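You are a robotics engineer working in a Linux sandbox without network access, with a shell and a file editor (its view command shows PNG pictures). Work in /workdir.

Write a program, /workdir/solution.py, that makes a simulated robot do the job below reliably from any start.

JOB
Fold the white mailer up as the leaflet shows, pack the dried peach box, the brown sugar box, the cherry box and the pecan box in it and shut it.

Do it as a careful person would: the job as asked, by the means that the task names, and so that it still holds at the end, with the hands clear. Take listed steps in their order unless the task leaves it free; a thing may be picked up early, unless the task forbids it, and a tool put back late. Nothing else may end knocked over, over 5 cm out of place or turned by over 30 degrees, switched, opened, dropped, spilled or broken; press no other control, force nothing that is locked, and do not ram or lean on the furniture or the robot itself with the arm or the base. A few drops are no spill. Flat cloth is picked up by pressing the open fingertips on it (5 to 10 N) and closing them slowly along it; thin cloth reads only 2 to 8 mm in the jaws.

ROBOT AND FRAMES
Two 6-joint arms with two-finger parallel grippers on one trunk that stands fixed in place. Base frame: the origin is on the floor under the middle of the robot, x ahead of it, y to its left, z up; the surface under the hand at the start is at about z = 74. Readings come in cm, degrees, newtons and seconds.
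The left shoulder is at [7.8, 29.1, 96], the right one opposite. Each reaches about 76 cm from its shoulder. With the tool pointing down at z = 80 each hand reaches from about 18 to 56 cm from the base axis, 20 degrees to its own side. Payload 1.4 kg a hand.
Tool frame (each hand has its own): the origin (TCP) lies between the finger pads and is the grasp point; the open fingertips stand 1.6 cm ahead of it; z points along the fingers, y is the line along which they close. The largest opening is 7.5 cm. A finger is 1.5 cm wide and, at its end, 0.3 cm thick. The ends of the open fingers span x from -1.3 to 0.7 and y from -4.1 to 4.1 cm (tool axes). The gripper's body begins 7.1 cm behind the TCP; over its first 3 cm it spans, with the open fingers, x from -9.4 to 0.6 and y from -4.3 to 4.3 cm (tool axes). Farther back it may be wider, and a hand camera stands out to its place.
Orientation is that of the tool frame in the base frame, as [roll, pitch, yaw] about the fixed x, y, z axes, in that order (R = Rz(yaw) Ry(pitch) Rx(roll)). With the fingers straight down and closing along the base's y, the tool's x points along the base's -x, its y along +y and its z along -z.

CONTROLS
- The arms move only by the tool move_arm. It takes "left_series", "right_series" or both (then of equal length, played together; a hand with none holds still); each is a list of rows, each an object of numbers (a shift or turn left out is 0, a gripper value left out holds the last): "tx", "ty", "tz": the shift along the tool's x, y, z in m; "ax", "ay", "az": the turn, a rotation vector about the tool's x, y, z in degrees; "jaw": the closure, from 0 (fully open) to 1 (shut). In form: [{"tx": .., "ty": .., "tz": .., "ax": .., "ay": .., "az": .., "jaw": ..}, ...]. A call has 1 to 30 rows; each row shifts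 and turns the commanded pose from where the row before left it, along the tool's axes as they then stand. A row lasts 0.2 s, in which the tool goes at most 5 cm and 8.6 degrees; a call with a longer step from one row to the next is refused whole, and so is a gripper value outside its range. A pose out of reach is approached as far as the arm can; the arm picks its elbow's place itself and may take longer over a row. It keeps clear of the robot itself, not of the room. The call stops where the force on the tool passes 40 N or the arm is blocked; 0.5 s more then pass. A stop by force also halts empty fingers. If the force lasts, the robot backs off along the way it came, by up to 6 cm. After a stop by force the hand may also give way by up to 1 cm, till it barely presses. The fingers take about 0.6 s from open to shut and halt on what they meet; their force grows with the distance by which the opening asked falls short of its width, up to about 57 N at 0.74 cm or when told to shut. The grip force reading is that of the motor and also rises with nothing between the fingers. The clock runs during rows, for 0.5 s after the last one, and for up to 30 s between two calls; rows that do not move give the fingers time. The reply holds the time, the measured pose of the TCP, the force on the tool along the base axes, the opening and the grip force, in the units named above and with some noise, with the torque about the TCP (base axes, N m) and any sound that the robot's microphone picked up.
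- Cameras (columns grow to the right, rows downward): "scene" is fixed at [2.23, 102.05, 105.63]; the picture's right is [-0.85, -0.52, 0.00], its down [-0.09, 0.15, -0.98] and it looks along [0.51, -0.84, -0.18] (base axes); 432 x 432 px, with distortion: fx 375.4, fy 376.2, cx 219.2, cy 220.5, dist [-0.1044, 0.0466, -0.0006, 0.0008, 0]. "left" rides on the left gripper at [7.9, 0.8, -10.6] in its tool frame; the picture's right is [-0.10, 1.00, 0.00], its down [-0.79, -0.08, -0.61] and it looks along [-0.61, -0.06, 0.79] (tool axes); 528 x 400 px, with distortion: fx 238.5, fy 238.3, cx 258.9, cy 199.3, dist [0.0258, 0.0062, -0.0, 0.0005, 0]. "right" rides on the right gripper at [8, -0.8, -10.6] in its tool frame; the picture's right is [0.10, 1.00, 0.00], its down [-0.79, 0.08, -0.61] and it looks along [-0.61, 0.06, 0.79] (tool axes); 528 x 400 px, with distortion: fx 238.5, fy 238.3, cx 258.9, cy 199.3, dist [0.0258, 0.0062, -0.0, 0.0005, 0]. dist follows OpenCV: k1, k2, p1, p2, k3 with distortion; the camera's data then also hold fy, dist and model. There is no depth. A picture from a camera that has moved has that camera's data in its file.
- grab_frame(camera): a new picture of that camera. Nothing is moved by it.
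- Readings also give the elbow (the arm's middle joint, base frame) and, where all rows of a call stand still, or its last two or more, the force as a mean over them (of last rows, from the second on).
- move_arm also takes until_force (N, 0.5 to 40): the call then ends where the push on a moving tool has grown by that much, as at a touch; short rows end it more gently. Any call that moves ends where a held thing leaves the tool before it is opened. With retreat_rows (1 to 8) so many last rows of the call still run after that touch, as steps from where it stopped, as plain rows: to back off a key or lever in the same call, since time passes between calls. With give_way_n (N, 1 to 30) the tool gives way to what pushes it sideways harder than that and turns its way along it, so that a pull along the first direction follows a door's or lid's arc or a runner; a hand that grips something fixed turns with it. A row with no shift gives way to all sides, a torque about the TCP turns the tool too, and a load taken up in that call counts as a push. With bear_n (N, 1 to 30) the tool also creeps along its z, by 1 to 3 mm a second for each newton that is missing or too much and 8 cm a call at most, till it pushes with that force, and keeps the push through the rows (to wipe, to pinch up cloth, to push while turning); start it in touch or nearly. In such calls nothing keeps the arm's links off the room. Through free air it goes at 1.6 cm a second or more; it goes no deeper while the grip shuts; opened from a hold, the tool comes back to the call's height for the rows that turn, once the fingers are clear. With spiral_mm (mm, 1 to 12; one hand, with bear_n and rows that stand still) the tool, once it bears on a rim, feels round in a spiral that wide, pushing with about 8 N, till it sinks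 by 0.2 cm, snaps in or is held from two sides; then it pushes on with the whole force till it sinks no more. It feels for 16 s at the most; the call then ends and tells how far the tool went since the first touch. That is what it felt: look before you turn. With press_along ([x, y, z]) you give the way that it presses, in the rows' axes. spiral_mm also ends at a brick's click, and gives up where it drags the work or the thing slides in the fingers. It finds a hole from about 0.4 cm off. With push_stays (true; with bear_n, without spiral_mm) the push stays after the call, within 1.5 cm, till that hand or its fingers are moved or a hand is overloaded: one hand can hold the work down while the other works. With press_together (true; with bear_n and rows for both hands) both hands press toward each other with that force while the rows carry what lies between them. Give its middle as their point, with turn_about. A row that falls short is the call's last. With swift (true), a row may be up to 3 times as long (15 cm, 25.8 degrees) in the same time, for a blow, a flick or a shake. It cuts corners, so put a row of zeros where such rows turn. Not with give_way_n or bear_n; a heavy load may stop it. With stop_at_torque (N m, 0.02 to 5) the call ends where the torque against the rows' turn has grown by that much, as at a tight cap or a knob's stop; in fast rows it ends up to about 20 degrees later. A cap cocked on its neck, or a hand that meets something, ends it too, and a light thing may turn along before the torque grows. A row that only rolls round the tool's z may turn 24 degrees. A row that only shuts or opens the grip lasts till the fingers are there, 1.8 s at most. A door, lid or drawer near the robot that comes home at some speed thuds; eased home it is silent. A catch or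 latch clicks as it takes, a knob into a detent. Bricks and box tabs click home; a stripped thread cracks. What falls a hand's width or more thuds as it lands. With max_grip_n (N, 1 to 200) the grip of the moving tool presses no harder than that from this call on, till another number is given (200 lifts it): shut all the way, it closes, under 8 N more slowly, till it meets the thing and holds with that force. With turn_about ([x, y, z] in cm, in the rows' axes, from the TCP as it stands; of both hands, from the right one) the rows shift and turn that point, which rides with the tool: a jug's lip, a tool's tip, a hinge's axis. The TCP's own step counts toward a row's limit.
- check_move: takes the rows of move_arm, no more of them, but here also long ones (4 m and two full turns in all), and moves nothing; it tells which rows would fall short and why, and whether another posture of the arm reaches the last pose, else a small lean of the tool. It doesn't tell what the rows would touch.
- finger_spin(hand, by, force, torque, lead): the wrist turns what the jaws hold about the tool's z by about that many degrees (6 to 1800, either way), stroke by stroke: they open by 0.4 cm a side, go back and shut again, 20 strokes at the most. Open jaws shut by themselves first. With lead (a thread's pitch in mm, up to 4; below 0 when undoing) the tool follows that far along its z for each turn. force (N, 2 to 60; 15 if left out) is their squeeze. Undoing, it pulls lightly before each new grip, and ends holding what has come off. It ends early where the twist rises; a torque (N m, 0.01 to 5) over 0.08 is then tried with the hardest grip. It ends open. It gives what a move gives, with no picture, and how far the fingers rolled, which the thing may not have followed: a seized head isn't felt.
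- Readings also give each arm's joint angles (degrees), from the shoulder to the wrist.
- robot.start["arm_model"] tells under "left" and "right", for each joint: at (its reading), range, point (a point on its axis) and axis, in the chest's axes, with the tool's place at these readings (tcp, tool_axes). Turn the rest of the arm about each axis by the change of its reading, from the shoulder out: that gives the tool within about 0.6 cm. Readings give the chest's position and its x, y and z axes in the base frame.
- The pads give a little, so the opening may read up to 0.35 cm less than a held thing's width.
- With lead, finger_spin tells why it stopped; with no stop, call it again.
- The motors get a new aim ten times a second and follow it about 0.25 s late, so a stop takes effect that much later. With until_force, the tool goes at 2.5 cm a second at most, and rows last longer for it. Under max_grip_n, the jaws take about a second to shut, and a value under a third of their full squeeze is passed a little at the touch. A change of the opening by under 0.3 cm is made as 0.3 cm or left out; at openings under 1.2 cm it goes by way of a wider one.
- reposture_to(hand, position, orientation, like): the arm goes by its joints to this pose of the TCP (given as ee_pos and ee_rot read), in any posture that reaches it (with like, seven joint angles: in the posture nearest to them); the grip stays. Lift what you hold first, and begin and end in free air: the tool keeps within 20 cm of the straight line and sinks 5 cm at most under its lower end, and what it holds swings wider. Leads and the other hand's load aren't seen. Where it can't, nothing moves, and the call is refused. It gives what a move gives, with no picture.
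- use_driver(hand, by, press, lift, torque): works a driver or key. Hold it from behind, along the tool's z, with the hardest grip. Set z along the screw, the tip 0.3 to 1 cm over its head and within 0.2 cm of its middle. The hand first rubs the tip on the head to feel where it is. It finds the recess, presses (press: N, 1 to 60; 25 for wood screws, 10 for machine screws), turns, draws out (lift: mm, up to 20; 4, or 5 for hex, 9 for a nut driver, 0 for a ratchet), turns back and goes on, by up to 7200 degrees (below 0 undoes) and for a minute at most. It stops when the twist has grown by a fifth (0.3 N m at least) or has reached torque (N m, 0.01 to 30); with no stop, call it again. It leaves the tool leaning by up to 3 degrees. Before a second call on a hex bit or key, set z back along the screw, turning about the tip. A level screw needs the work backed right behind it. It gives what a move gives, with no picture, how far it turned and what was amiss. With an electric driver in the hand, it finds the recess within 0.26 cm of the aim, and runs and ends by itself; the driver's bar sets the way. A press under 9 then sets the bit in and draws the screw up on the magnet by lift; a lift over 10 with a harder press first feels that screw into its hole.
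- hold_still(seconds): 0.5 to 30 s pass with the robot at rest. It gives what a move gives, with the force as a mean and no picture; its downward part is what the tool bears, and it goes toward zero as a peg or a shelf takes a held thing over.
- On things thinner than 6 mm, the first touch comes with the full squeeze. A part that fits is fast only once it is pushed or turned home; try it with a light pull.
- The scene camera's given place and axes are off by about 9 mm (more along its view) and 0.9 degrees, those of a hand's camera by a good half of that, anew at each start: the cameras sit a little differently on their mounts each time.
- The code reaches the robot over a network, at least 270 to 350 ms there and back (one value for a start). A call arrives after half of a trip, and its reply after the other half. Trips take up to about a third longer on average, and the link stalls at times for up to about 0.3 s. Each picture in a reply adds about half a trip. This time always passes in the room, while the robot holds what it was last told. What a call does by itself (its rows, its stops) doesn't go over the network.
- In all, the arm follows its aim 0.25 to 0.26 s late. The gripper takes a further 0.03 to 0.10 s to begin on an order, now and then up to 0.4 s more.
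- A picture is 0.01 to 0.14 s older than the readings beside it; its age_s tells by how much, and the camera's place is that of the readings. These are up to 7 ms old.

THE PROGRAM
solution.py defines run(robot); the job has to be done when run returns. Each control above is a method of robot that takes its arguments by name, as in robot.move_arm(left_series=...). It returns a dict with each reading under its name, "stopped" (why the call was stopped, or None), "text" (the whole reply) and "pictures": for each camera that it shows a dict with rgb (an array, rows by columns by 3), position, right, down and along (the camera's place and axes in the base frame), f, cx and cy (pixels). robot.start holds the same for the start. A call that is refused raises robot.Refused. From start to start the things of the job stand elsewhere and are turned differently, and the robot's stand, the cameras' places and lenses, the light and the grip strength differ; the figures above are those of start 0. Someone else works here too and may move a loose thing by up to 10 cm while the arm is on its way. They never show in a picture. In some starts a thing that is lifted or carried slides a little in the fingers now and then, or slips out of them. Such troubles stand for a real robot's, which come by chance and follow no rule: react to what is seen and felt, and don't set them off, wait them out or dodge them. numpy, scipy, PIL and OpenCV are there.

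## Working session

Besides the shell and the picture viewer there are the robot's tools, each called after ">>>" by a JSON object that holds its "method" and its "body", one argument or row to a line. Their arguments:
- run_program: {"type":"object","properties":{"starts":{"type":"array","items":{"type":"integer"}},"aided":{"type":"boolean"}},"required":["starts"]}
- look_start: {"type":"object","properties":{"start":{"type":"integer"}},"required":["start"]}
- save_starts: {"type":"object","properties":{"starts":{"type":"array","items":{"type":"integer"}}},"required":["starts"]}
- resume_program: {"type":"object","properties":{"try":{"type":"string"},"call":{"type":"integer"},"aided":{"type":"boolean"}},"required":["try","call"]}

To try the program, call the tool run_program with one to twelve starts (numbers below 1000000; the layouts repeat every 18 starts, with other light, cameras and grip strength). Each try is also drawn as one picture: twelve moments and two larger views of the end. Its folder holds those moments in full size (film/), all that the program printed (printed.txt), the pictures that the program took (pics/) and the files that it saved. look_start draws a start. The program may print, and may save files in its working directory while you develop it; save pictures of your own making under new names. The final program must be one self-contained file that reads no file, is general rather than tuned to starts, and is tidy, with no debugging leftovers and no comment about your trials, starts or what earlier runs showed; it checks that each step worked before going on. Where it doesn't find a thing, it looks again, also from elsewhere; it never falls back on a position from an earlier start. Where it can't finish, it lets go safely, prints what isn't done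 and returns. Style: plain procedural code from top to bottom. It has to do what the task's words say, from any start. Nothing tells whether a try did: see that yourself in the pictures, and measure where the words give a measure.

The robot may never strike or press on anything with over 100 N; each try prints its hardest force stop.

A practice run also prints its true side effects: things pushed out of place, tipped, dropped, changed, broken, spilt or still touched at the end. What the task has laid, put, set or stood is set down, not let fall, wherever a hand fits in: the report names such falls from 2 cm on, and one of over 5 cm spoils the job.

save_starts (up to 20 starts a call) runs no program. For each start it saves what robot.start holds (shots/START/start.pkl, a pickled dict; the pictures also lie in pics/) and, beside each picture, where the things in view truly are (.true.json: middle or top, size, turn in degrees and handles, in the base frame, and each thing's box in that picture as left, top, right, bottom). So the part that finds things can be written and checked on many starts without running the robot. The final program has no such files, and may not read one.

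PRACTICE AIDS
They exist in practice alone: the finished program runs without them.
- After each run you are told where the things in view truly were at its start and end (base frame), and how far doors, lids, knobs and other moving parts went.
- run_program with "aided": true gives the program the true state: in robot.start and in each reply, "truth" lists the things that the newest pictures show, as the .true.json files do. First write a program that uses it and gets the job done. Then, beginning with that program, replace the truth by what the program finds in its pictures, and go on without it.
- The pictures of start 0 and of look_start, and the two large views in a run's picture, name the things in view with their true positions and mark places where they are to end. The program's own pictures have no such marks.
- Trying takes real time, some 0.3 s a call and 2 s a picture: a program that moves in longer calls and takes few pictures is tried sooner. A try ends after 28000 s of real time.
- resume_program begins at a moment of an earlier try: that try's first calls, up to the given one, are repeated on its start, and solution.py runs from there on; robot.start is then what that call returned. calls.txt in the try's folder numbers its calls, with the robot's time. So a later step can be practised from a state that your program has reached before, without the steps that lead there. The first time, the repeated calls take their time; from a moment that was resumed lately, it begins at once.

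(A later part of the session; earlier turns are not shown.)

```bash
cd /workdir; cat src/g_look.py src/h_walls.py
```

```text
# ---------------------------------------------------------------- looking at the mailer

LOOK_POSES = [((-5, 16, 21), leaning(5, 0, -35)), ((0, 14, 21), leaning(0, 20, -90))]
RANGES = {'front': (0, 120), 'back': (0, 120), 'lid': (-90, 95), 'flap': (-10, 130), 'ear': (-90, 120),
          'outer': (0, 100), 'inner': (0, 105), 'wing': (-6, 95)}


def panel_edges():
    """A map of which panel each point of the flat blank is on, and points on the panels' edges.

    Each point comes with its panel, its outward normal and the panel whose crease it is on (0 on a cut edge).
    """
    chart, names, rows = np.full((1600, 1600), 255, np.uint8), list(PANELS), []
    for i, (*_, outline) in enumerate(PANELS.values()):
        cv2.fillPoly(chart, [np.round(np.array(outline) * 20 + 800).astype(np.int32)], i)
    for i, (parent, _, _, outline) in enumerate(PANELS.values()):
        corners = np.c_[outline, np.zeros(len(outline))]
        sense = np.sign(cv2.contourArea(np.array(outline, np.float32), True))
        for start, end in zip(corners, np.roll(corners, -1, 0)):
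            count, normal = round(norm(end - start) / 1.4), sense * np.cross(end - start, UP) / norm(end - start)
            for share in (np.arange(count) + .5) / max(count, 1):
                point = start + share * (end - start)
                beyond = int(chart[tuple(np.round((point + .08 * normal)[1::-1] * 20 + 800).astype(int))])
                joined = beyond != 255 and (names[beyond] == parent or PANELS[names[beyond]][0] == names[i])
                rows.append((point, i, normal, max(i, beyond) * joined))
    return SimpleNamespace(chart=chart, **dict(zip(('points', 'panel', 'normals', 'crease'), map(np.array, zip(*rows)))))


EDGES = panel_edges()
CORNERS = [np.c_[outline, np.zeros(len(outline))] for *_, outline in PANELS.values()]


def edge_points(poses, inset=0.0):
    shifts, rotations = (each[EDGES.panel] for each in poses)
    return shifts + np.einsum('nij,nj->ni', rotations, EDGES.points - inset * EDGES.normals)


def toward(poses, eye):
    """For each edge point, the step from the middle of the card to the face that is seen."""
    shifts, normals = poses[0], poses[1][:, :, 2]
    return (HALF * normals * np.sign(((eye - shifts) * normals).sum(1, keepdims=True)))[EDGES.panel]


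def visible_edges(views, state):
    """For each picture: the pixels of the edge points, the outward directions there and how well each should show."""
    poses = shifts, rotations = panel_poses(state)
    points, inside = edge_points(poses), edge_points(poses, .25)
    along = np.cross(points - inside, rotations[EDGES.panel, :, 2])
    flat = ((inside - shifts[:, None]) @ rotations).astype(np.float32)
    sharpness = np.array([1] + [min(abs(state[name]) / 50, 1) for name in PANELS][1:])[EDGES.crease]
    for view in views:
        eye = ((view.camera[0] - shifts[:, None]) @ rotations).astype(np.float32)
        panel, point = np.nonzero(flat[..., 2] * np.sign(eye[..., 2]) < -.05)
        start, end = eye[panel, 0], flat[panel, point]
        cells = np.clip((start + (end - start) * start[:, 2:] / (start - end)[:, 2:]) * 20 + 800.5, 0, 1599).astype(int)
        weights = sharpness.copy()
        weights[point[EDGES.chart[cells[:, 1], cells[:, 0]] == panel]] = 0
        pixels, inward, onward = project(view, np.array([points, inside, points + along]) + toward(poses, view.camera[0]))
        across = (onward - pixels)[:, ::-1] * [1, -1]
        length = norm(across) + 1e-9
        yield pixels, across * (np.sign(((pixels - inward) * across).sum(1)) / length)[:, None], weights * length


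def gather_evidence(view):
    """Works out where a picture speaks for card, and where for an edge of it in each of eight directions."""
    def reach(height):
        return on_level(view, np.c_[columns.ravel(), lines.ravel()], height)[:, 0].reshape(lines.shape)

    lines, columns = np.indices(view.free.shape)
    view.free = view.free * (np.minimum(*map(reach, TRUNK_HEIGHTS)) > TRUNK + .5)
    bright = np.clip(view.rgb[..., 0] / np.percentile(view.rgb[..., 0], 98) * 10 - 1.6, 0, 1)
    # Upright card takes on some of the table's colour.
    card = np.clip((view.tint - ARM[view.hand].white + .4) / .16, -1, bright) * view.free
    # Other white things stand beyond the part of the table that is worked on.
    view.area = np.minimum(card, np.where((reach(0) > 5) & (reach(0) < 59), 1, .25))[::2, ::2].astype(np.float32)
    slope = np.gradient(np.log(view.rgb[..., 2] + 15))
    near_card = cv2.dilate((card > 0).astype(np.float32), np.ones((7, 7)))
    view.edges = []
    for angle in np.arange(8) * 22.5:
        step = abs(slope[1] * cos(angle) + slope[0] * sin(angle))
        edge = np.clip(step / .06 - .15, 0, 1) * (step / (np.hypot(*slope) + 1e-6)) ** 6 * near_card
        edge = cv2.GaussianBlur(cv2.dilate(edge.astype(np.float32), np.ones((3, 3))), (0, 0), 1.2)
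        view.edges.append((edge - .3) * view.free)
    view.edges = np.array(view.edges)


def agreement(views, state):
    """How well the mailer in a state covers the card in the pictures, and how well its edges lie on theirs."""
    corners = np.concatenate([shift + each @ rotation.T for each, shift, rotation in zip(CORNERS, *panel_poses(state))])
    ends, total = np.cumsum([len(each) for each in CORNERS]), 0
    for view, (pixels, across, weights) in zip(views, visible_edges(views, state)):
        covered, outline = np.zeros(view.area.shape, np.uint8), (project(view, corners) * 4).astype(np.int32)
        for each, end in zip(CORNERS, ends):
            cv2.fillConvexPoly(covered, outline[end - len(each):end], 1, shift=3)
        column, line = np.clip(pixels + .5, 0, np.array(view.free.shape[::-1]) - 1).astype(int).T
        direction = np.round(np.arctan2(across[:, 1], across[:, 0]) * 8 / np.pi).astype(int) % 8
        total += view.edges[direction, line, column] @ weights + .1 * (view.area * covered).sum()
    return total


def search_state(views, state, expected):
    """Improves a state by trying other places, and other angles for each crease."""
    def merit(trial):
        return agreement(views, trial) - 8 * sum(min(abs(trial[name] - expected[name]) / 25, 1) for name in PANELS)

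    def changed(change, amount):
        return {**state, **{key: state[key] + amount * share for key, share in change.items()}}

    for step in (4, 2, 1, .4):
        for change in ({'x': 1}, {'y': 1}, {'yaw': 3}):
            state = max((changed(change, step * amount) for amount in (0, -1, 1)), key=merit)
    for name, (parent, *_) in PANELS.items():
        kind = name.split()[-1]
        if kind in RANGES:
            changes = [{name: 1, parent: 1}] if kind == 'inner' else [{name: 1}] + [{name: 1, 'lid': -1}] * (kind == 'back')
            for change in changes:
                for amounts in (np.arange(*RANGES[kind], 12 / len(change)) - state[name], (-4, 4)):
                    state = max((changed(change, amount) for amount in (0, *amounts)), key=merit)
    return state


def refine_state(views, state, cameras):
    """Fits a state, and small errors in the cameras' places, to the nearest edges in the pictures."""
    def unpack(x):
        errors = x[len(state):].reshape(-1, 6)
        return (dict(zip(state, start + x[:len(state)] * spread)),
                [(camera[0] + .15 * error[:3], turned(.4 * error[3:]) @ camera[1]) for camera, error in zip(cameras, errors)])

    def misses(x):
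        trial, moved = unpack(x)
        poses = panel_poses(trial)
        points, rows = edge_points(poses), []
        for view, camera, (good, pixels, across) in zip(views, moved, found):
            miss = ((project(view, (points + toward(poses, view.camera[0]))[good], camera) - pixels) * across).sum(1)
            rows.append(.7 * np.sign(miss) * np.sqrt(np.log1p((3 * miss / span) ** 2)))
        return np.concatenate([x, *rows])

    start = np.array(list(state.values()))
    spread = np.array([{'x': 2, 'y': 2, 'floor': 0}.get(key, 6) for key in state])
    x = np.zeros(len(state) + 6 * len(views))
    for span in (6, 4, 2.5):
        found, offsets = [], np.arange(-span, span + .01, .25)
        for view, (pixels, across, weights) in zip(views, visible_edges(views, state)):
            lines = pixels[:, None] + offsets[:, None] * across[:, None]
            inner, outer = (sample(view.rgb[..., 2], lines + sign * across[:, None]) for sign in (-1, 1))
            drop = (inner - outer) / (inner.max(1, keepdims=True) + 15)
            strength = np.maximum(drop, -.5 * drop) * (1 - .5 * (offsets / span) ** 2)
            offset = offsets[strength.argmax(1)]
            good = (weights > .6) & (strength.max(1) > .04) & (abs(offset) < span) & (sample(view.free, pixels) > .9)
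            found.append((good, (pixels + offset[:, None] * across)[good], across[good]))
        x = least_squares(misses, x, max_nfev=6).x
        state, moved = unpack(x)
        for view, camera in zip(views, moved):
            view.camera = camera
    return state


def fit_mailer(views, expected):
    """The state of the mailer that the pictures show, beginning from what is expected or from what was before."""
    cameras, expected = [view.camera for view in views], {**MAILER, **expected}
    for view in views:
        gather_evidence(view)
    state = max((expected, MAILER), key=lambda trial: agreement(views, trial))
    for _ in range(5):
        before = agreement(views, state)
        state = refine_state(views, search_state(views, state, expected), cameras)
        if agreement(views, state) < before + 25:
            break
    return state


def withdraw():
    """Lifts both hands clear of the mailer, and out to their own sides."""
    plans = {}
    for hand in HANDS:
        position, rotation = ARM[hand].pose
        above = np.array([*position[:2], max(position[2], TABLE + 17)])
        aside = SIDE[hand] * max(15 - SIDE[hand] * (position[1] - MAILER['y']), 0)
        plans[hand] = [press(hand, 0, 1), way((above, rotation)), way((above + [0, aside, 0], rotation))]
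    move(plans, max_grip_n=200)


def look(expected=None):
    """Finds out how the mailer lies and how far each crease is folded."""
    withdraw()
    views = []
    for pose in LOOK_POSES:
        move({hand: swing(hand, at(hand, *pose, width=0)) + [way(rows=1)] for hand in HANDS})
        views += [photograph(hand) for hand in HANDS]
    MAILER.update(fit_mailer(views, expected or {}))
    dev_look(expected or {})  #D


# ---------------------------------------------------------------- folding the walls

FLAT_PLACE, WORK_PLACE = (26, 0, 0), (40, 0, 0)


def mailer_place():
    return np.array([MAILER['x'], MAILER['y'], MAILER['yaw']])


def assume_place(place):
    MAILER.update(zip(('x', 'y', 'yaw'), place))


def blank_is_close():
    return (abs(mailer_place() - FLAT_PLACE) < [2, 2.5, 5]).all()


def drag_blank():
    """Draws the flat blank to where both hands reach it best, with a fingertip in the corner behind each side panel."""
    def finger(hand, gap, height, **more):
        return at(hand, [6.8 + gap, 15.5 + gap, height], leaning(spin=-30 - SIDE[hand] * MAILER['yaw']), **more)

    move({hand: swing(hand, finger(hand, 1.2, 10, width=0)) for hand in HANDS})
    move({hand: [finger(hand, 1.2, 1.3), finger(hand, 1.2, 0, rows=3), press(hand, -4 * UP),
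                 finger(hand, 0, 0, push=[-1, -1, -4], rows=4)] for hand in HANDS})
    assume_place(FLAT_PLACE)
    plans = {}
    for hand in HANDS:
        shift = finger(hand, 0, 0).pose[0] - ARM[hand].pose[0]
        pull = mirror(hand) @ shift * 2 / max(norm(shift), 2) + [0, -1, -4]
        plans[hand] = [finger(hand, 0, 0, push=pull, rows=16), press(hand, [0, -1, -2])]
    move(plans)
    move({hand: [finger(hand, .5, 0, push=0, rows=2)] for hand in HANDS})
    look()


def hold_down(hand, point, attitude, push, width=0):
    """Presses the fingertips on card that lies on the table."""
    def finger(height, **more):
        return at(hand, [*point, height], attitude, **more)

    go(hand, finger(max(where(hand)[2] - 8, 2), width=width), finger(2.5, pace=2), finger(1.3), finger(.3, rows=3),
       press(hand, -3 * UP), press(hand, push, 5))
    require(where(hand)[2] < 1.3, 'a finger has landed on something')


def lift_off(hand, height):
    go(hand, press(hand, 0), rise(hand, height))


def pry(hand, edge, radius, angle, force):
    """Raises a flat side panel by a pad's friction on its edge. Returns whether the panel is felt at the end."""
    def pad(point, **more):
        return at(hand, point, rot_x(-8) @ leaning(13), tip, **more)

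    edge, inward, tip, holder = np.array([*edge, 0]), np.array([0, -1, 0]), (.5, 3, 1.6), OTHER[hand]
    start, crease, holding = edge - 1.2 * inward, edge + radius * inward, ARM[holder].push
    go(hand, pad(start + 4 * UP, width=6), pad(start + UP, rows=3), pad(start, rows=3), press(hand, -3 * UP),
       pad(edge, push=3 * inward - 3 * UP, rows=3))
    move({hand: [press(hand, force * inward - 3 * UP, 5)],
          holder: [way(push=holding - base_push(hand, inward * (force - 5)), rows=5)]})
    note('load ' + fmt(where(hand, tip)))  #D
    go(hand, *[pad(crease - radius * rot_x(a) @ inward, rows=1,
                   push=rot_x(a) @ (np.interp(a, (20, 45), (force, 4.5)) * inward + np.interp(a, (0, 10), (-2, 1.8)) * UP))
               for a in np.r_[0:16:1.6, np.linspace(16, angle, 8)]])
    end, resisted = where(hand, tip), norm(felt_force(hand)) > 2.3
    note('pried ' + fmt(end) + fmt(felt_force(hand)))  #D
    move({hand: [pad(end, push=0, rows=3), pad(edge - 1.5 * inward + (end[2] + 2) * UP)], holder: [way(push=holding, rows=3)]})
    return resisted


def on_wing(back, lid, wing, slant=12, along=7.0, out=3.2, front=0, tilt=0):
    """The point and attitude of a grip on the lid's wing.

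    The floor may be raised about the front wall's crease (front), and the whole blank about its near edge (tilt).
    """
    turn = tilt + front + np.array([0, back, back + lid])
    point = [-DEPTH - HEIGHT, 0, HALF] + rot_y(-tilt) @ [HEIGHT, 0, 0]
    for angle, reach in zip(turn, ([2 * DEPTH, 0, 0], [HEIGHT, 0, 0], [along, 8.66, 0])):
        point = point + rot_y(-angle) @ reach
    axes = rot_y(-turn[2]) @ rot_x(wing)
    return point + axes @ [0, out, 0], axes @ rot_z(-slant) @ rot_x(-90)


def start_front_wall(hand, holder):
    """Takes the lid's wing as a handle, and lifts the blank against its pinned front wall. Keeps hold of the wing."""
    def wing(*angles, push=0, rows=1, **raised):
        return at(hand, *on_wing(*angles, **raised), push=push, rows=rows)

    hold_down(holder, (18, 2), rot_x(-30) @ leaning(10), -16 * UP)
    point, attitude = on_wing(0, 0, 40)
    for force in (7, 9):
        go(hand, *swing(hand, at(hand, [20, 15, 8], leaning(13, 8))))
        if MAILER[hand + ' wing'] > 16 or pry(hand, (20.3, 15.1), 6.45, 45, force):
            break
    go(hand, at(hand, point + [0, 5, 4], attitude, width=5), at(hand, point + [0, 4, .6], attitude),
       at(hand, point + [0, 0, .6], attitude, rows=4), at(hand, point, attitude, width=0, rows=5))
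    note('grip', hand)  #D
    require(opening(hand) > .08, "the lid's wing is not in the hand")

    pin = leaning(0, 30, -90)
    lift_off(holder, 6)
    go(holder, at(holder, [-3, 8, 11], pin))
    go(hand, *[wing(0, 0, 40, tilt=tilt) for tilt in range(2, 15, 2)])
    ways = []
    for *place, tilt in np.linspace([*mailer_place(), 14], [*WORK_PLACE, 32], 14):
        assume_place(place)
        ways.append(wing(0, 0, 40, tilt=tilt))
    go(hand, *ways)
    go(holder, at(holder, [-9.3, 0, 6], pin))
    move({holder: [at(holder, [-9.3, 0, 2.8], pin, rows=3), at(holder, [-9, 0, .3], pin, push=-5 * UP, rows=6),
                   press(holder, -14 * UP, 5)],
          hand: [way(rows=3), wing(0, 0, 40, front=38, rows=6)]})
    go(hand, *[wing(3, 0, 40, front=a, push=rot_y(-a) @ UP) for a in range(40, 77, 4)])
    go(hand, *[wing(0, 0, 40, front=a) for a in range(72, 31, -5)])

    pin = leaning(15, 30, -90)
    lift_off(holder, 6)
    go(holder, at(holder, [-4, 0, 5], pin), at(holder, [-3, 0, 2.8], pin, rows=3))
    move({holder: [at(holder, [-3, 0, .3], pin, push=-7 * UP, rows=8), press(holder, [3, 0, -19], 5)],
          hand: [wing(*key, front=front) for *key, front in through([(0, 0, 40, 32), (48, 4, 34, 0)], 10)]})
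    MAILER.update({'front': 29, 'back': 48, 'lid': 4, hand + ' wing': 34})


def raise_back_wall():
    """Folds the back wall far over by the lid's wing, so that it springs back to upright with the lid wide open."""
    hand, holder = 'left', 'right'

    def lead(keys):
        go(hand, *[at(hand, *on_wing(*key[:3]), push=[key[3], 0, key[4], 0, key[5], 0], rows=1) for key in through(keys, 5)])

    if MAILER['back'] < 25:
        achieve('draw the blank close', blank_is_close, drag_blank)
        start_front_wall(hand, holder)
    else:
        hold_down(holder, (-3, 0), leaning(15, 30, -90), [3, 0, -19])
        angles = MAILER['back'], MAILER['lid'], MAILER[hand + ' wing']
        go(hand, *swing(hand, at(hand, *on_wing(*angles, out=11), width=4)))
        go(hand, at(hand, *on_wing(*angles), pace=1.5), way(width=0, rows=5))
        require(opening(hand) > .08, "the lid's wing is not in the hand")
    note('floor', hand, holder)  #D
    # The angles of back wall, lid and wing, the forward and upward push, and the torque.
    keys = [(62, -6, 28, -5, 1.5, 45), (85, -26, 22, -7.5, -2, 65), (112, -50, 20, -7.5, -5, 65)]
    lead([(MAILER['back'], MAILER['lid'], MAILER[hand + ' wing'], 0, 0, 0),
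          *[key for key in keys[:-1] if key[0] > MAILER['back']], keys[-1]])
    for _ in range(3):
        # The lid's crease resists being bent backward, and then gives all at once.
        note('break', hand)  #D
        if where(hand)[0] < on_wing(*keys[-1][:3])[0][0] - .3:
            break
        go(hand, way(push=ARM[hand].push * 1.2, rows=4))
    lead([keys[-1], (135, -68, 20, -3, -9, 35), (150, -80, 20, -1.5, -13, 12), (166, -93, 20, -1, -17, -5)])
    note('over', hand)  #D
    wait(20)
    lead([(166, -93, 20, -1, -17, -5), (125, -62, 22, 0, -2, 0), (96, -52, 25, 0, 0, 0)])
    let_go(hand, 4)
    go(hand, at(hand, *on_wing(96, -52, 25, out=9)))
    go(hand, at(hand, [2, 22, 14], leaning(0, 40, -40)))
    lift_off(holder, 3)
    look({'back': 89, 'lid': -45, hand + ' wing': 22, 'left back ear': -45, 'right back ear': -45})


def raise_front_wall():
    """Pushes the front wall far over, so that it springs back to upright."""
    hand, holder, tip, start = 'left', 'right', (.3, .25, 1.6), MAILER['front']

    def against(angle, force, gap=0, rows=1):
        """The wall's edge bears on the side of the finger until it is upright; then the fingertip bears on its face."""
        point = [-DEPTH - gap, 5, HALF] + rot_y(angle) @ [-HEIGHT, 0, -HALF] + rot_y(max(angle, 90)) @ [1.8, 0, 0]
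        return at(hand, point, leaning(np.clip(110 - angle, 0, 18), 40, -90), tip, push=rot_y(max(angle - 3, 75)) @ UP * force,
                  rows=rows)

    go(hand, at(hand, [-14, 10, 12], leaning(0, 30, -90), width=0))
    hold_down(holder, (2.2, 4.5), leaning(2, 42, -90), [-2.5, 0, -18])
    go(hand, against(start, 0, 1.5, 6), against(start, 1, 0, 3), *[against(a, 3) for a in np.linspace(start + 5, 134, 15)])
    note('135', hand, holder)  #D
    go(hand, *[against(a, (a - 120) / 3.3) for a in range(138, 167, 4)], way(rows=2))
    note('over', hand)  #D
    wait(1.5)
    go(hand, against(158, 8), against(152, 4), against(145, 2), *[against(a, 0) for a in range(135, 70, -8)],
       at(hand, [-10, 8, 11], leaning(0, 30, -90), tip))
    lift_off(holder, 3)
    look({'front': 89, 'left front ear': -35, 'right front ear': -35})


def wall_is_locked(hand):
    """A side wall whose tabs are not in their slots springs far open."""
    return MAILER[hand + ' outer'] > 80 and MAILER[hand + ' top'] + MAILER[hand + ' inner'] > 160


def steady(holder, width):
    """Holds the mailer while the other hand works on its own side: by the floor, or by the wall if that is locked."""
    if wall_is_locked(holder):
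        def clamp(height, **more):
            return at(holder, [-1.5, 9.45, height], leaning(32), (.5, 0, 1.6), **more)

        go(holder, *swing(holder, clamp(13, width=3.5)), clamp(4, pace=1.5), way(width=0, rows=5), press(holder, [0, 1, -11]))
        note('clamp', holder)  #D
        require(.6 < opening(holder) < 1.3, 'the side wall is not in the hand')
    else:
        hold_down(holder, (0, 4), leaning(0, 25, -90), [0, -1.5, -16], width)


def fold_ear(hand, wall):
    """Sweeps an ear inward with one finger, and pinches it against its wall so that it springs back to square."""
    sign, attitude = 1 if wall == 'front' else -1, leaning(0, 44, 84)

    def behind(angle, force):
        normal = np.array([sign * cos(angle), -sin(angle), 0])
        point = np.array([sign * (4.3 * sin(angle) - DEPTH), 9.5 + 4.3 * cos(angle), 3]) - .3 * normal
        width = max(0, sign * point[0] + DEPTH + np.interp(angle, (90, 125), (1.8, .3)))
        return at(hand, point, attitude, (0, -sign * (width / 2 + .1), 1.6), push=force * normal * [angle < 90, 1, 0],
                  width=width, rows=1)

    def outside(x, y, z, width, rows):
        return at(hand, [-sign * x, y, z], attitude, (0, sign * width / 2, 1.6), width=width, rows=rows)

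    go(hand, at(hand, [-12.3 * sign, 21, 6], attitude, width=0), at(hand, [-12.3 * sign, 16, 3.5], attitude),
       at(hand, [-11.7 * sign, 12.5, 3.5], attitude, rows=3))
    go(hand, *[behind(angle, np.interp(angle, (-30, 0), (0, 2))) for angle in range(-45, 126, 10)])
    go(hand, behind(135, 1), behind(145, 1), behind(155, 0), behind(166, 0), way(rows=3), max_grip_n=9)
    note('pinch', hand)  #D
    if wall == 'front':
        go(hand, *[outside(6.09, 6.7, 3, width, 1) for width in (2.4, 3.2, 4, 4)], max_grip_n=200)
        go(hand, outside(6.1, 7.5, 5, 4, 3), outside(5.9, 9, 10, 4, 5))
    else:
        wait(3)
        go(hand, *[outside(6.09, 6.7, 3, width, 1) for width in (2.4, 3.4, 4.4, 5.4, 6.4, 7.4, 7.4)], max_grip_n=200)
        go(hand, outside(6.5, 7, 3, 7.4, 3))
        go(hand, outside(6.5, 14, 4, 7.4, 8), outside(6.5, 21, 6, 7.4, 3))


def ear_is_in(hand, wall):
    return MAILER[f'{hand} {wall} ear'] > 68


def fold_ears(hand):
    go(hand, *swing(hand, at(hand, [-6, 22, 13], leaning(0, 30, 30))))
    steady(OTHER[hand], OPEN)
    for wall, pitch in (('back', -3), ('front', 1)):
        if ear_is_in(hand, wall):
            continue
        if not wall_is_locked(OTHER[hand]):
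            # The back of a finger braces the wall; if that tipped inward, the ear would jam on the side panel.
            go(OTHER[hand], at(OTHER[hand], [0, 4, .55], leaning(pitch, 25, -90), rows=3))
            note('brace', OTHER[hand])  #D
        fold_ear(hand, wall)
    if wall_is_locked(OTHER[hand]):
        let_go(OTHER[hand], 3.5)
    look({hand + ' front ear': 88, hand + ' back ear': 90})


def roll_side_wall(hand):
    """Raises an outer wall, rolls the inner wall over the ears and presses its tabs home."""
    holder, attitude = OTHER[hand], leaning(15)

    def under(outer, bend, radius, roll, inward, down, width):
        point = ([-.8, WIDTH, HALF] + rot_x(outer) @ [0, HEIGHT, 0] + rot_x(outer + bend / 2) @ [0, .69, 0]
                 + rot_x(outer + bend) @ [0, radius, -HALF])
        return at(hand, point, rot_x(-roll) @ attitude, (.5, -width / 2 - .2, 1.6), push=[0, -inward, -down], width=width, rows=1)

    def astride(bend, top, radius, lean, down, torque, squeeze):
        point = [-.8, 9.75, 7.44] + rot_x(90 + top) @ [0, .69, 0] + rot_x(90 + bend) @ [0, radius, -HALF]
        across = rot_x(lean)[:, 1]
        width = (9.89 - point[1]) / across[1] if lean <= 0 else ([0, 9.89, 7.5] - point) @ across
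        return at(hand, point + across * width / 2, rot_x(lean) @ attitude, (.5, 0, 1.6), push=[0, -3, -down, torque],
                  width=width - squeeze, rows=1)

    def clamp(lean, down, torque):
        return at(hand, [-.8, 9.43 + 2.2 * sin(lean), 2.9], rot_x(lean) @ attitude, (.5, 0, 1.6), push=[0, -3, -down, torque],
                  width=0, rows=4)

    go(hand, *swing(hand, at(hand, [0, 24, 12], attitude, width=0)))
    steady(holder, 5.2)
    keys = [(0, 0, 5.5, 40, 0, 0, 0), (14, 45, 5.2, 40, 1, -1, 0), (45, 48, 4.8, 35, 1.5, 0, 0),
            (75, 52, 4.6, 22, 1.5, 1, OPEN), (86, 75, 4.6, 30, 1.5, 2, OPEN), (88, 92, 4.6, 38, 1.5, 3, OPEN)]
    bend = MAILER[hand + ' top'] + MAILER[hand + ' inner']
    if bend > 60 and MAILER[hand + ' outer'] > 25:
        # A wall that has sprung open again is pushed upright by the outer finger.
        (position, rotation), outward = under(*keys[-1]).pose, base_push(hand, [0, 1, 0])[:3]
        go(hand, *[way((position + out * outward + up * UP, rotation), OPEN, pace=1.5) for out, up in ((11, 6), (9, 0), (5, 0))],
           way((position, rotation), pace=.7))
    else:
        require(bend + MAILER[hand + ' outer'] > 14 or any(pry(hand, (0, 24.88), 8.7, 48, force) for force in (6.5, 8.5)),
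                'the side panel does not come up')
        go(hand, *[at(hand, point, rot_x(-40) @ attitude, (.5, -.25, 1.6), width=0, rows=rows)
                   for point, rows in (([0, 27.5, 7], 5), ([0, 27, 2], 3), ([0, 26, .4], 3), ([0, 22.8, .4], 4))])
        note('under', hand)  #D
        for pair in zip(keys, keys[1:]):
            go(hand, *[under(*key) for key in through(pair, 6)])
    note('up', hand)  #D
    if not wall_is_locked(holder):
        lift_off(holder, 2)
        hold_down(holder, (0, 8), leaning(0, 35, -90), [0, -1.5, -12], 5.2)
    keys = [(97, 78, 4.6, -38, 3, 0, 0), (122, 98, 4.4, -26, 3, 0, 0), (140, 100, 4.6, -8, 5, 0, 0), (150, 100, 5, 16, 6, 0, 0),
            (163, 100, 5, 18, 3, 10, 0), (172, 80, 5, 18, 3, 50, .2), (180, 70, 5, 18, 3, 50, .3)]
    LINK.heard = ''
    for pair in zip(keys, keys[1:]):
        go(hand, *[astride(*key) for key in through(pair, 6)])
        pair[1][0] in (163, 180) and note(f'roll{pair[1][0]}', hand)  #D
    go(hand, clamp(10, 3, 50), clamp(0, 3, 20), max_grip_n=15)
    go(hand, clamp(5, 8, 80), clamp(12, 8, 80))
    note('click', hand)  #D
    go(hand, clamp(0, 10, 0))
    clicked = 'click' in LINK.heard
    let_go(hand, 4)
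    if wall_is_locked(holder):
        let_go(holder, 3.5)
    look({hand + ' outer': 90, hand + ' top': 80, hand + ' inner': 100} if clicked else
         {hand + ' outer': 52, hand + ' top': 40, hand + ' inner': 68})
```

```bash
cd /workdir; cat src/i_pack.py src/j_lid.py src/k_job.py src/dev.py; cat lab.py
```

```text
# ---------------------------------------------------------------- packing

def in_mailer(name):
    """Where a box is in the mailer's frame."""
    origin, axes = frame(MAILER)
    return (PLACES[name][:2] - origin[:2]) @ axes[:2, :2]


def is_packed(name):
    return (abs(in_mailer(name)) < [DEPTH - 1.5, WIDTH - 2]).all()


def pack(name):
    """Lays a large box on the mailer's floor, or a small one on a large one, on the side that is still free."""
    def slot(lift):
        return at(hand, [.5 * (size == LARGE), 3.3 * side * SIDE[hand], base + GRIP_HEIGHT + lift], leaning(pitch), pace=2)

    size = GOODS[name][0]
    base = 2 * HALF + (LARGE[2] if size == SMALL else 0)
    if choose_grip(hand_for(name), PLACES[name], [PACKING_PITCH[size]]) is None:
        park(name)
    hand, pitch = pick_up(name, [PACKING_PITCH[size]])
    taken = [np.sign(in_mailer(each)[1]) for each in GOODS if GOODS[each][0] == size and is_packed(each)]
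    side = -taken[0] if taken else SIDE[hand]
    carry(hand, name, rise(hand, 1.5))
    carry(hand, name, *swing(hand, at(hand, [-2, 22, 4], leaning(pitch))))
    carry(hand, name, at(hand, [-1.5, 19, 11], leaning(pitch)), slot(10 - base))
    PLACES[name] = np.array([*(slot(0).pose[0] + slot(0).pose[1] @ TIP)[:2], MAILER['yaw']])
    set_down(hand, name, slot(0).pose)
    look_at_box(hand, name, base)
    note('put ' + fmt(in_mailer(name)) + fmt(DEV.truth.get(name, [])))  #D
    look()


# ---------------------------------------------------------------- shutting the lid

WING_PLACE = (31, 0, 0)


def on_lid(lid, along, aside=0, flap=0, out=0):
    """A point on the outside of the lid, or out on its flap."""
    return [DEPTH, aside, HEIGHT + HALF] + rot_y(-90 - lid) @ [along, 0, 0] + rot_y(-90 - lid - flap) @ [out, 0, -HALF]


def fingertip(hand, point, pitch=0, roll=35, finger=0, width=0, **more):
    """A waypoint for the far (1) or near (-1) fingertip of a hand that reaches in from its side."""
    return at(hand, point, leaning(pitch, roll, -90), (0, finger * width / 2, 1.6), width=width, **more)


def is_ready_for_wings():
    return (abs(mailer_place() - WING_PLACE) < [1.5, 2, 5]).all()


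def shift_mailer():
    """Takes the open mailer by both side walls and slides it to where the hands can turn its lid."""
    def wall(hand, height, **more):
        return at(hand, [-1, 9.45, height], leaning(5), **more)

    move({hand: swing(hand, wall(hand, 13, width=3.5)) for hand in HANDS})
    move({hand: [wall(hand, 5.5, pace=1.5), way(width=0, rows=5)] for hand in HANDS}, max_grip_n=GRIP_FORCE)
    note('walls', *HANDS)  #D
    require(all(.6 < opening(hand) < 1.3 for hand in HANDS), 'the side walls are not in the hands')
    assume_place(WING_PLACE)
    move({hand: [wall(hand, 5.8, rows=12), wall(hand, 5.5, rows=2)] for hand in HANDS})
    for hand in HANDS:
        let_go(hand, 3)
    look()


def wings_are_in():
    return MAILER['lid'] > 35 and min(MAILER['left wing'], MAILER['right wing']) > 75


def fold_wings():
    """Folds both wings square, and brings the lid down by them until they are between the side walls."""
    def wing(hand, lid, angle, out=4.2, beside=0.0, deeper=0.0, lift=0.0, **more):
        point, attitude = on_wing(90, lid, angle, 48, 6.8, out)
        return at(hand, point + attitude @ [0, beside, deeper] + lift * UP, attitude, **more)

    achieve('slide the mailer close', is_ready_for_wings, shift_mailer)
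    lid, place = MAILER['lid'] + MAILER['back'] - 90, mailer_place()
    beside = {hand: 3.4 * np.tan(np.radians(38 - MAILER[hand + ' wing'])) for hand in HANDS}
    move({hand: swing(hand, at(hand, [2, 22, 18], leaning(5), width=OPEN)) for hand in HANDS})
    move({hand: [wing(hand, lid, 38, 8, beside[hand], 2), wing(hand, lid, 38, 4.2, beside[hand], pace=1),
                 way(width=2.5, rows=2), wing(hand, lid, 38, width=0, rows=4), way(rows=2)] for hand in HANDS})
    note('grip', *HANDS)  #D
    require(all(opening(hand) > .08 for hand in HANDS), "the lid's wings are not in the hands")
    # The angles of lid and wings, how far the mailer is slid away and lifted, and the torque.
    keys = [(lid, 38, 0, 0, 0), (-30, 90, 2.5, .8, -3), (0, 91, 7, 1, -8), (20, 91, 11, 1, -11), (39, 91, 13, .5, -12)]
    for pair in zip(keys, keys[1:]):
        plans = {hand: [] for hand in HANDS}
        for lid, angle, away, lift, torque in through(pair, 10):
            assume_place(place + [away, 0, 0])
            for hand in HANDS:
                plans[hand].append(wing(hand, lid, angle, lift=lift, push=[.5, 0, .7, 0, torque], rows=1))
        move(plans)
        pair[1][0] in (0, 39) and note('wings', *HANDS)  #D

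    let_go('right', 2)
    go('right', back_off('right', 4), at('right', [-5, 16, 14], leaning(65)), at('right', [-3, 20, 20], leaning(30)))
    go('right', fingertip('right', [0, 16, 27], 0, 35, 1, 5.5), fingertip('right', [1.5, 1, 25], 0, 35, 1, OPEN),
       fingertip('right', on_lid(33, 11.3, 1) + [1, 0, 2], 0, 25, 1, OPEN),
       fingertip('right', on_lid(36, 11.3, 1), 0, 25, 1, 5, push=[-1, 0, -2], rows=3))
    note('on', 'right')  #D
    let_go('left', 2)
    go('left', back_off('left', 4), at('left', [-5, 16, 14], leaning(65)), at('left', [-7, 26, 22], leaning(20)))
    ways = []
    for *place, lid in np.linspace([*mailer_place(), 38], [*WORK_PLACE, 50], 12):
        assume_place(place)
        ways.append(fingertip('right', on_lid(lid, 11.3, 1), 0, 25, 1, 7.4 * sin(lid) + .7, push=[-1, 0, -4], rows=1))
    go('right', *ways)
    go('right', *[fingertip('right', on_lid(lid, 11.3, 1), 0, 25, 1, OPEN, push=-5 * UP, rows=1) for lid in range(53, 78, 4)])
    note('down', 'right')  #D
    lift_off('right', 9)
    look({'lid': 58, 'left wing': 88, 'right wing': 88})


def crease_flap():
    """Holds the lid down and bends its flap over the front wall."""
    hand, holder = 'right', 'left'

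    def on_flap(angle, force, radius=5.3, **more):
        return fingertip(hand, [-DEPTH, 0, 7.6] + rot_y(-angle) @ [-radius, 0, 0], 5 + .3 * angle,
                         push=-force * rot_y(-angle) @ UP, **more)

    go(holder, fingertip(holder, on_lid(MAILER['lid'], 9, 2) + 4 * UP), fingertip(holder, on_lid(MAILER['lid'] - 4, 9, 1.5)))
    go(holder, *[fingertip(holder, on_lid(lid, 9, 1.5), push=-3 * UP, rows=1) for lid in np.linspace(MAILER['lid'], 88, 9)])
    go(holder, fingertip(holder, on_lid(58, 9, 2), push=0, rows=4), fingertip(holder, [3.5, 1.5, 11]))
    move({holder: [fingertip(holder, [3.5, 1, 7.8], push=-5 * UP, rows=6), press(holder, -12 * UP)],
          hand: [fingertip(hand, [-10.5, 12, 20], 5), fingertip(hand, [-10.5, 1, 17], 5)]})
    note('hold', holder)  #D
    go(hand, on_flap(-8, 3, pace=1.5))
    go(hand, *[on_flap(angle, 6, rows=1) for angle in range(5, 51, 5)])
    note('bent', hand)  #D
    wait(3)
    go(hand, *[on_flap(angle, 0, rows=1) for angle in range(45, 10, -10)], on_flap(0, 0, 9))
    lift_off(holder, 4)
    look({'lid': 71, 'flap': 27})


def flap_is_in():
    return MAILER['lid'] > 59 and MAILER['flap'] > 75


def tuck_flap():
    """Folds the flap under the lid, and leads its edge in behind the front wall. The other hand backs the mailer."""
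    hand, holder, lid, flap = 'right', 'left', MAILER['lid'], MAILER['flap']

    def on_edge(lid, flap, force, **more):
        return at(hand, on_lid(lid, LID, -.5, flap, FLAP), leaning(20, 35, -90), (0, .73, -.2), width=0, push=[force], **more)

    def on_face(lid, flap, force, width, **more):
        return fingertip(hand, on_lid(lid, LID, -.5, flap, 4.2), 38, 35, -1, width, push=-force * rot_y(90 - lid - flap) @ UP, **more)

    def lead(waypoint, keys):
        for pair in zip(keys, keys[1:]):
            move({hand: [waypoint(*key, rows=1) for key in through(pair, 6)], holder: [press(holder, [-pair[1][2]], 6)]})
            note(f'{pair[1]}', hand)  #D

    move({holder: [fingertip(holder, [9, -.5, 14]), fingertip(holder, [8.3, -.5, 5], -4), fingertip(holder, [7.2, -.5, 5], -4, rows=3)],
          hand: [fingertip(hand, [-15, 8, 18], 20)]})
    if lid > 56:
        go(hand, fingertip(hand, [-15, -.5, 9], 20), on_edge(lid, flap, 0, pace=1))
        lead(on_edge, [(lid, flap, 0), (64, max(55, flap + 10), 2), (58, 80, 2), (54, 100, 2), (52, 112, 2)])
        wait(2)
        lead(on_edge, [(52, 112, 2), (50, 50, 0)])
    go(hand, fingertip(hand, [-14, 0, 15], 30), on_face(50, 35, 0, 6))
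    note('ready', hand)  #D
    lead(on_face, [(50, 35, 0, 6), (50, 65, 0, 6), (50, 90, 1, 6), (50, 115, 3, 6), (58, 115, 3, 4.5), (68, 107, 2, 4.5)])
    move({hand: [on_face(68, 100, 0, 6, rows=4), fingertip(hand, [-9, 0, 12], 38, 35, -1, OPEN)], holder: [press(holder, 0, 4)]})
    go(holder, fingertip(holder, [8.3, -.5, 6]))
    look({'lid': 64, 'flap': 100})


def lid_is_shut():
    return MAILER['lid'] + MAILER['back'] > 176 and flap_is_in() and wings_are_in()


def press_lid():
    go('right', fingertip('right', [-3.5, 1, 18], 5, 25), fingertip('right', [-3.5, 1, 14], 5, 25),
       fingertip('right', [-4.5, 1, 7.7], 5, 25, push=-8 * UP, pace=1))
    note('press', 'right')  #D
    lift_off('right', 8)
    look({'lid': 90, 'flap': 88})


# ---------------------------------------------------------------- the job

def free_hands():
    """Sets down a box that is still held, lets go of everything and takes the hands clear."""
    for hand, arm in ARM.items():
        while arm.width == 0 and opening(hand) > 4 and where(hand)[2] > GRIP_HEIGHT + .3 and felt_force(hand)[2] > -4:
            go(hand, rise(hand, -.7))
        let_go(hand, min(opening(hand) + 2.5, OPEN) if opening(hand) > .08 else 0)
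        go(hand, back_off(hand, 3))
    withdraw()
    regain_commands()


def achieve(goal, is_done, step, *arguments, look_again=look):
    """Repeats a step until what is seen shows that it has worked."""
    for _ in range(TRIES):
        if is_done(*arguments):
            return
        try:
            step(*arguments)
        except (Trouble, LINK.robot.Refused) as trouble:
            print(f'While trying to {goal}: {trouble}')
            note(f'TROUBLE {trouble}'[:70] + ' ' + '>'.join(f'{x.name}:{x.lineno}' for x in traceback.extract_tb(trouble.__traceback__)[1:4]))  #D
            free_hands()
            look_again()
    if not is_done(*arguments):
        raise Unfinished(f'failed to {goal}')


def make_room():
    achieve('find the flat mailer', lambda: MAILER['x'] > 0, calibrate, look_again=stand_aside)
    achieve('find the boxes', lambda: len(PLACES) == len(GOODS), lambda: survey(GOODS), look_again=stand_aside)
    for name in sorted(GOODS, key=lambda each: PLACES[each][0]):
        achieve(f'set the {name} aside', is_parked, park, name, look_again=lambda: survey([name]))
    snap('parked')  #D


def fold_mailer():
    achieve('raise the back wall', lambda: MAILER['back'] > 83, raise_back_wall)
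    achieve('raise the front wall', lambda: MAILER['front'] > 85 or ear_is_in('left', 'front'), raise_front_wall)
    for hand in HANDS:
        if not wall_is_locked(hand):  #D
            achieve(f'fold the {hand} ears in', lambda side: ear_is_in(side, 'front') and ear_is_in(side, 'back'), fold_ears, hand)
        achieve(f'lock the {hand} wall', wall_is_locked, roll_side_wall, hand)


def pack_boxes():
    for name in GOODS:
        achieve(f'pack the {name}', is_packed, pack, name, look_again=lambda: (look(), survey([name])))


def shut_mailer():
    achieve('fold the wings in', wings_are_in, fold_wings)
    achieve('crease the flap', lambda: MAILER['flap'] > 17, crease_flap)
    achieve('tuck the flap in', flap_is_in, tuck_flap)
    achieve('press the lid shut', lid_is_shut, press_lid)


def run(robot):
    connect(robot)
    stages = [('clear the room for folding', make_room), ('fold the mailer', fold_mailer),
              ('pack the boxes', pack_boxes), ('shut the mailer', shut_mailer)]
    for i, (_, stage) in enumerate(stages):
        try:
            stage()
        except (Unfinished, Trouble, robot.Refused) as reason:
            print(f'Stopped: {reason}. Not done: ' + ', '.join(goal for goal, _ in stages[i:]) + '.')
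            note(f'UNFINISHED {reason}')  #D
            with suppress(Trouble, robot.Refused):
                free_hands()
            return
    print('The mailer is folded, packed and shut.')
    note('DONE')  #D


# ================= development only
import pickle, copy, traceback, time
np.set_printoptions(precision=2, suppress=True, linewidth=200)
DEV = SimpleNamespace(out=[], views=[], snaps={}, calls=0, truth={}, shown={}, dry=False, q={}, log=[])
SHORT = {'front': 'F', 'back': 'B', 'lid': 'L', 'flap': 'T'}; LONG = {'front wall': 'front', 'back wall': 'back', 'lid': 'lid', 'tuck flap': 'flap'}
for s_ in HANDS:
    for n_, m_, a_ in (('front ear', 'front ear', 'fe'), ('back ear', 'back ear', 'be'), ('outer wall', 'outer', 'O'), ('wall top', 'top', 't'), ('inner wall', 'inner', 'I'), ('lid wing', 'wing', 'W')):
        SHORT[f'{s_} {m_}'] = s_[0] + a_; LONG[f'{s_} {n_}'] = f'{s_} {m_}'
def take_truth(r):
    t = r.get('truth') or []; t = t if isinstance(t, list) else t['things']; T = {x['name'].replace('white mailer ', ''): x for x in t}; out = {}
    for n, x in T.items():
        if n in LONG: out[LONG[n]] = x['now']
        if n.endswith(' box'): out[n] = (*x['centre'], x['yaw'], x['tilt'])
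    for n, off, turn in (('left outer wall', (0, 9.83, 0), 0), ('right outer wall', (0, -9.83, 0), 180), ('front wall', (-6.15, 0, 0), -90), ('back wall', (6.15, 0, 0), 90)):
        if n in T:
            y = (np.degrees(np.arctan2(T[n]['axis'][1], T[n]['axis'][0])) + turn + 180) % 360 - 180; c = T[n]['pivot'] - rot_z(y) @ off; out.update(x=c[0], y=c[1], yaw=y, z=c[2])
    if 'white mailer' in T: m = T['white mailer']; out.update(x=m['centre'][0], y=m['centre'][1], z=m['centre'][2]); out.setdefault('yaw', m['yaw'] + 90)
    DEV.fresh = out; DEV.truth.update(out)
class Spy:
    def __init__(s, robot): s.robot = robot; s.start = robot.start; s.Refused = robot.Refused; take_truth(robot.start)
    def __getattr__(s, n):
        def f(**k):
            r = getattr(s.robot, n)(**k); DEV.calls += 1; take_truth(r); DEV.heard = getattr(DEV, 'heard', '') + ' '.join(l for l in r.get('text', '').splitlines() if 'heard' in l)
            DEV.log.append((DEV.calls, n, {a: b for a, b in r.items() if a not in ('pictures', 'truth')}, dict(DEV.fresh), {h: dict(vars(ARM[h])) for h in HANDS}, state())); return r
        return f
def fmt(v, d=1): return '(' + ' '.join(f'{x:.{d}f}' for x in v) + ')'
def note(s, *hs):
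    T = DEV.truth; M = frame(MAILER)[1]
    for n, a in SHORT.items():
        if abs(T.get(n, 0) - DEV.shown.get(n, 0)) > (.9 if len(a) == 1 else 2.5): s += f' {a}={T[n]:.0f}'; DEV.shown[n] = T[n]
    if 'x' in T:
        m = np.array([T['x'], T['y'], T['z'] - 74.1, T['yaw'] / 5])
        if abs(m - DEV.shown.get('m', 0)).max() > .25: s += ' M' + fmt(m * [1, 1, 1, 5]); DEV.shown['m'] = m
    for h in hs: s += f" {h[0]}{fmt(where(h))} e{fmt(mirror(h) @ M.T @ (present_pose(h)[0] - ARM[h].pose[0]))} F{fmt(mirror(h) @ M.T @ felt_force(h), 0)}" + (f' w{opening(h)}' if opening(h) > .05 else '')
    DEV.out.append(f"{DEV.calls} {s} {getattr(DEV, 'heard', '')}"); DEV.heard = ''
def state(): return copy.deepcopy({k: globals()[k] for k in ('MAILER', 'PLACES', 'PACKED', 'LOCKED') if k in globals()})
def snap(name): DEV.snaps[DEV.calls] = copy.deepcopy(({h: vars(ARM[h]) for h in HANDS}, state())); note('== ' + name)
def dev_view(hand, picture, readings):
    DEV.views.append(dict(call=DEV.calls, hand=hand, picture=picture, readings=readings, truth=dict(DEV.truth), fresh=dict(DEV.fresh), mailer=dict(MAILER)))
def dev_joints(hand, joints, pose): DEV.q[hand] = joints; DEV.dry and DEV.dry.joints(hand, joints, pose)
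def dev_tracks(tracks): DEV.dry and DEV.dry.tracks(tracks)
def restore(robot):
    import glob
    key = lambda r: (list(r.get('left_ee_pos', [])), list(r.get('right_ee_pos', [])))
    for f in sorted(glob.glob('/workdir/runs/*/calls.pkl'))[::-1]:
        L = pickle.load(open(f, 'rb')); m = [e[0] for e in L['log'] if abs(e[2].get('t', -9) - robot.start['t']) < .3 and np.abs(np.subtract(key(e[2]), key(robot.start))).max() < .06] if L['cam'] == L['cam'] else []
        if m: break
    call = m[0]; DEV.log = [e for e in L['log'] if e[0] <= call]
    later = [c for c in L['snaps'] if c >= call and all(e[1] == 'grab_frame' for e in L['log'] if call < e[0] <= c)]
    arm, more = L['snaps'][later[0]] if later else DEV.log[-1][4:]
    for h in HANDS: vars(ARM[h]).update(arm[h]); DEV.q[h] = inverse(h, ARM[h].command)
    LINK.robot = robot; LINK.reply = [e[2] for e in DEV.log if 'left_ee_pos' in e[2]][-1]; DEV.calls = call
    for e in DEV.log: DEV.truth.update(e[3])
    globals().update(more); note('from ' + f.split('/')[-2])
real_run = globals().get('run')
def run(robot):
    t0 = time.time(), time.process_time()
    try: (globals().get('main') or real_run)(Spy(robot))
    except Exception as e:
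        DEV.out.append(f'EXC {DEV.calls} {repr(e)[:200]} ' + '>'.join(f'{x.name}:{x.lineno}' for x in traceback.extract_tb(e.__traceback__)[1:]))
    DEV.out.append(f'END real {time.time() - t0[0]:.0f} cpu {time.process_time() - t0[1]:.0f}')
    if DEV.dry: return
    pickle.dump(dict(views=DEV.views, snaps=DEV.snaps, log=DEV.log, arm={h: vars(ARM[h]) for h in HANDS}), open('log.pkl', 'wb')); pickle.dump(dict(snaps=DEV.snaps, log=DEV.log, cam=0), open('calls.pkl', 'wb')); open('o.txt', 'w').write('\n'.join(DEV.out) + '\n')
def dev_look(expected):
    if DEV.dry: return
    if not hasattr(DEV, 'gauge'):
        e = [e for e in DEV.log if e[5]['MAILER']['x']][0]; t = {}; [t.update(x[3]) for x in DEV.log if x[0] <= e[0]]; DEV.gauge = {k: e[5]['MAILER'][k] - t.get(k, 0) for k in ('x', 'y', 'yaw')}
    w = traceback.extract_stack()[-3].name; DEV.views[-1]['look'] = dict(expected=expected, gauge=DEV.gauge, where=w); T = DEV.truth
    if DEV.fresh:
        d = [MAILER[k] - T[k] - DEV.gauge[k] for k in ('x', 'y', 'yaw')]
        bad = ([fmt(d)] if abs(np.array(d) / [.45, .45, 1.5]).max() > 1 else []) + [f'{a}{MAILER[k] - T.get(k, 0):+.0f}' for k, a in SHORT.items() if a[1:] not in ('t', 'I') and abs(MAILER[k] - T.get(k, 0)) > (2.5 if a in 'FBL' else 5 if a == 'T' else 9)]
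        if bad: w += ' [look ' + ' '.join(bad) + ']'
    else: DEV.truth.update(MAILER, z=74.1)
    snap(w)
import glob
exec(''.join(open(f).read() for f in sorted(glob.glob('src/[a-z]_*.py'))+['src/dev.py']))
from mont import mont
def load(run): 
    L=pickle.load(open(glob.glob(f'runs/{run}/log.pkl')[0],'rb'))
    for h in HANDS: vars(ARM[h]).update(L['arm'][h])
    return L
def runs(pat): return [d.split('/')[1] for p in pat.split() for d in sorted(glob.glob(f'runs/{p}*/log.pkl'))]
def V(v): return make_view(v['hand'],v['picture'],v['readings'])
def _samples(k,d=.5):
    P=np.array(PANELS[k][3],np.float32); lo,hi=P.min(0),P.max(0)
    G=[(x,y) for x in np.arange(lo[0],hi[0],d) for y in np.arange(lo[1],hi[1],d) if cv2.pointPolygonTest(P,(float(x),float(y)),False)>=0]
    E=[a+(b-a)*t for a,b in zip(P,np.roll(P,-1,0)) for t in np.arange(0,1,d/np.linalg.norm(b-a))]
    return np.c_[np.array(G+E),np.zeros(len(G+E))]
SAMP={}; BACK={v:k for k,v in SHORT.items()}
def boxd(X,lo,hi):
    d=np.maximum(np.array(lo)-X,X-hi); return np.linalg.norm(np.maximum(d,0),axis=1)+np.minimum(d.max(1),0)
def hand_dist(X,w):
    x,y,z=X.T; y=abs(y); t=1.6-z
    return {'fin':np.max([x-.6,(-.5-1.29*t-x)/1.63,-9.2-x,w/2-y,(y-w/2-.23-.3*t)/1.04,-t,t-7.9],0),'body':boxd(X,[-9.4,-4.3,-8.5],[.6,4.3,-6.3]),
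       'wr':boxd(X,[-7.4,-3,-20],[-1.4,3,-8.5]),'cam':boxd(X,[7.2,-2.2,-13],[10.2,2.2,-10]),'rod':boxd(X,[-2,-1.2,-12.5],[8,1.2,-10.5])}
def chk(h,g,ang=None,skip=(),lim=1,w=None):
    if not SAMP: SAMP.update({k:_samples(k) for k in PANELS})
    w=(g.width or 0) if w is None else w; p,R=g.pose; out=[]
    if ang is not None:
        for k,s,Q in zip(PANELS,*panel_poses(dict(MAILER,**{BACK[a]:b for a,b in ang.items()}))):
            for n,d in hand_dist((SAMP[k]@Q.T+s-p)@R,w).items():
                if d.min()-.14<lim and not(SHORT.get(k,k) in skip and n=='fin'): out.append(f'{n}-{SHORT.get(k,k)}:{d.min()-.14:.1f}')
    H=np.array([[x,s*y,z] for s in (1,-1) for x,y,z in ((-9,w/2+2.4,-5.3),(.6,w/2+2.4,-5.3),(-9.4,4.3,-6.3),(.6,4.3,-6.3),(10.6,2.2,-10),(10.6,2.2,-13))])@R.T+p
    return f"{inverse(h,g.pose).round().astype(int)} m{margin(h,g.pose):.0f} z{H[:,2].min()-74:.1f} "+' '.join(out)
def goto(L,c):
    e=[e for e in L['log'] if e[0]<=c and 'left_ee_pos' in e[2]][-1]; LINK.reply=e[2]; MAILER.update(e[5]['MAILER'])
    for h in HANDS: vars(ARM[h]).update(e[4][h])
    t={}; [t.update(x[3]) for x in L['log'] if x[0]<=c]; return t
```

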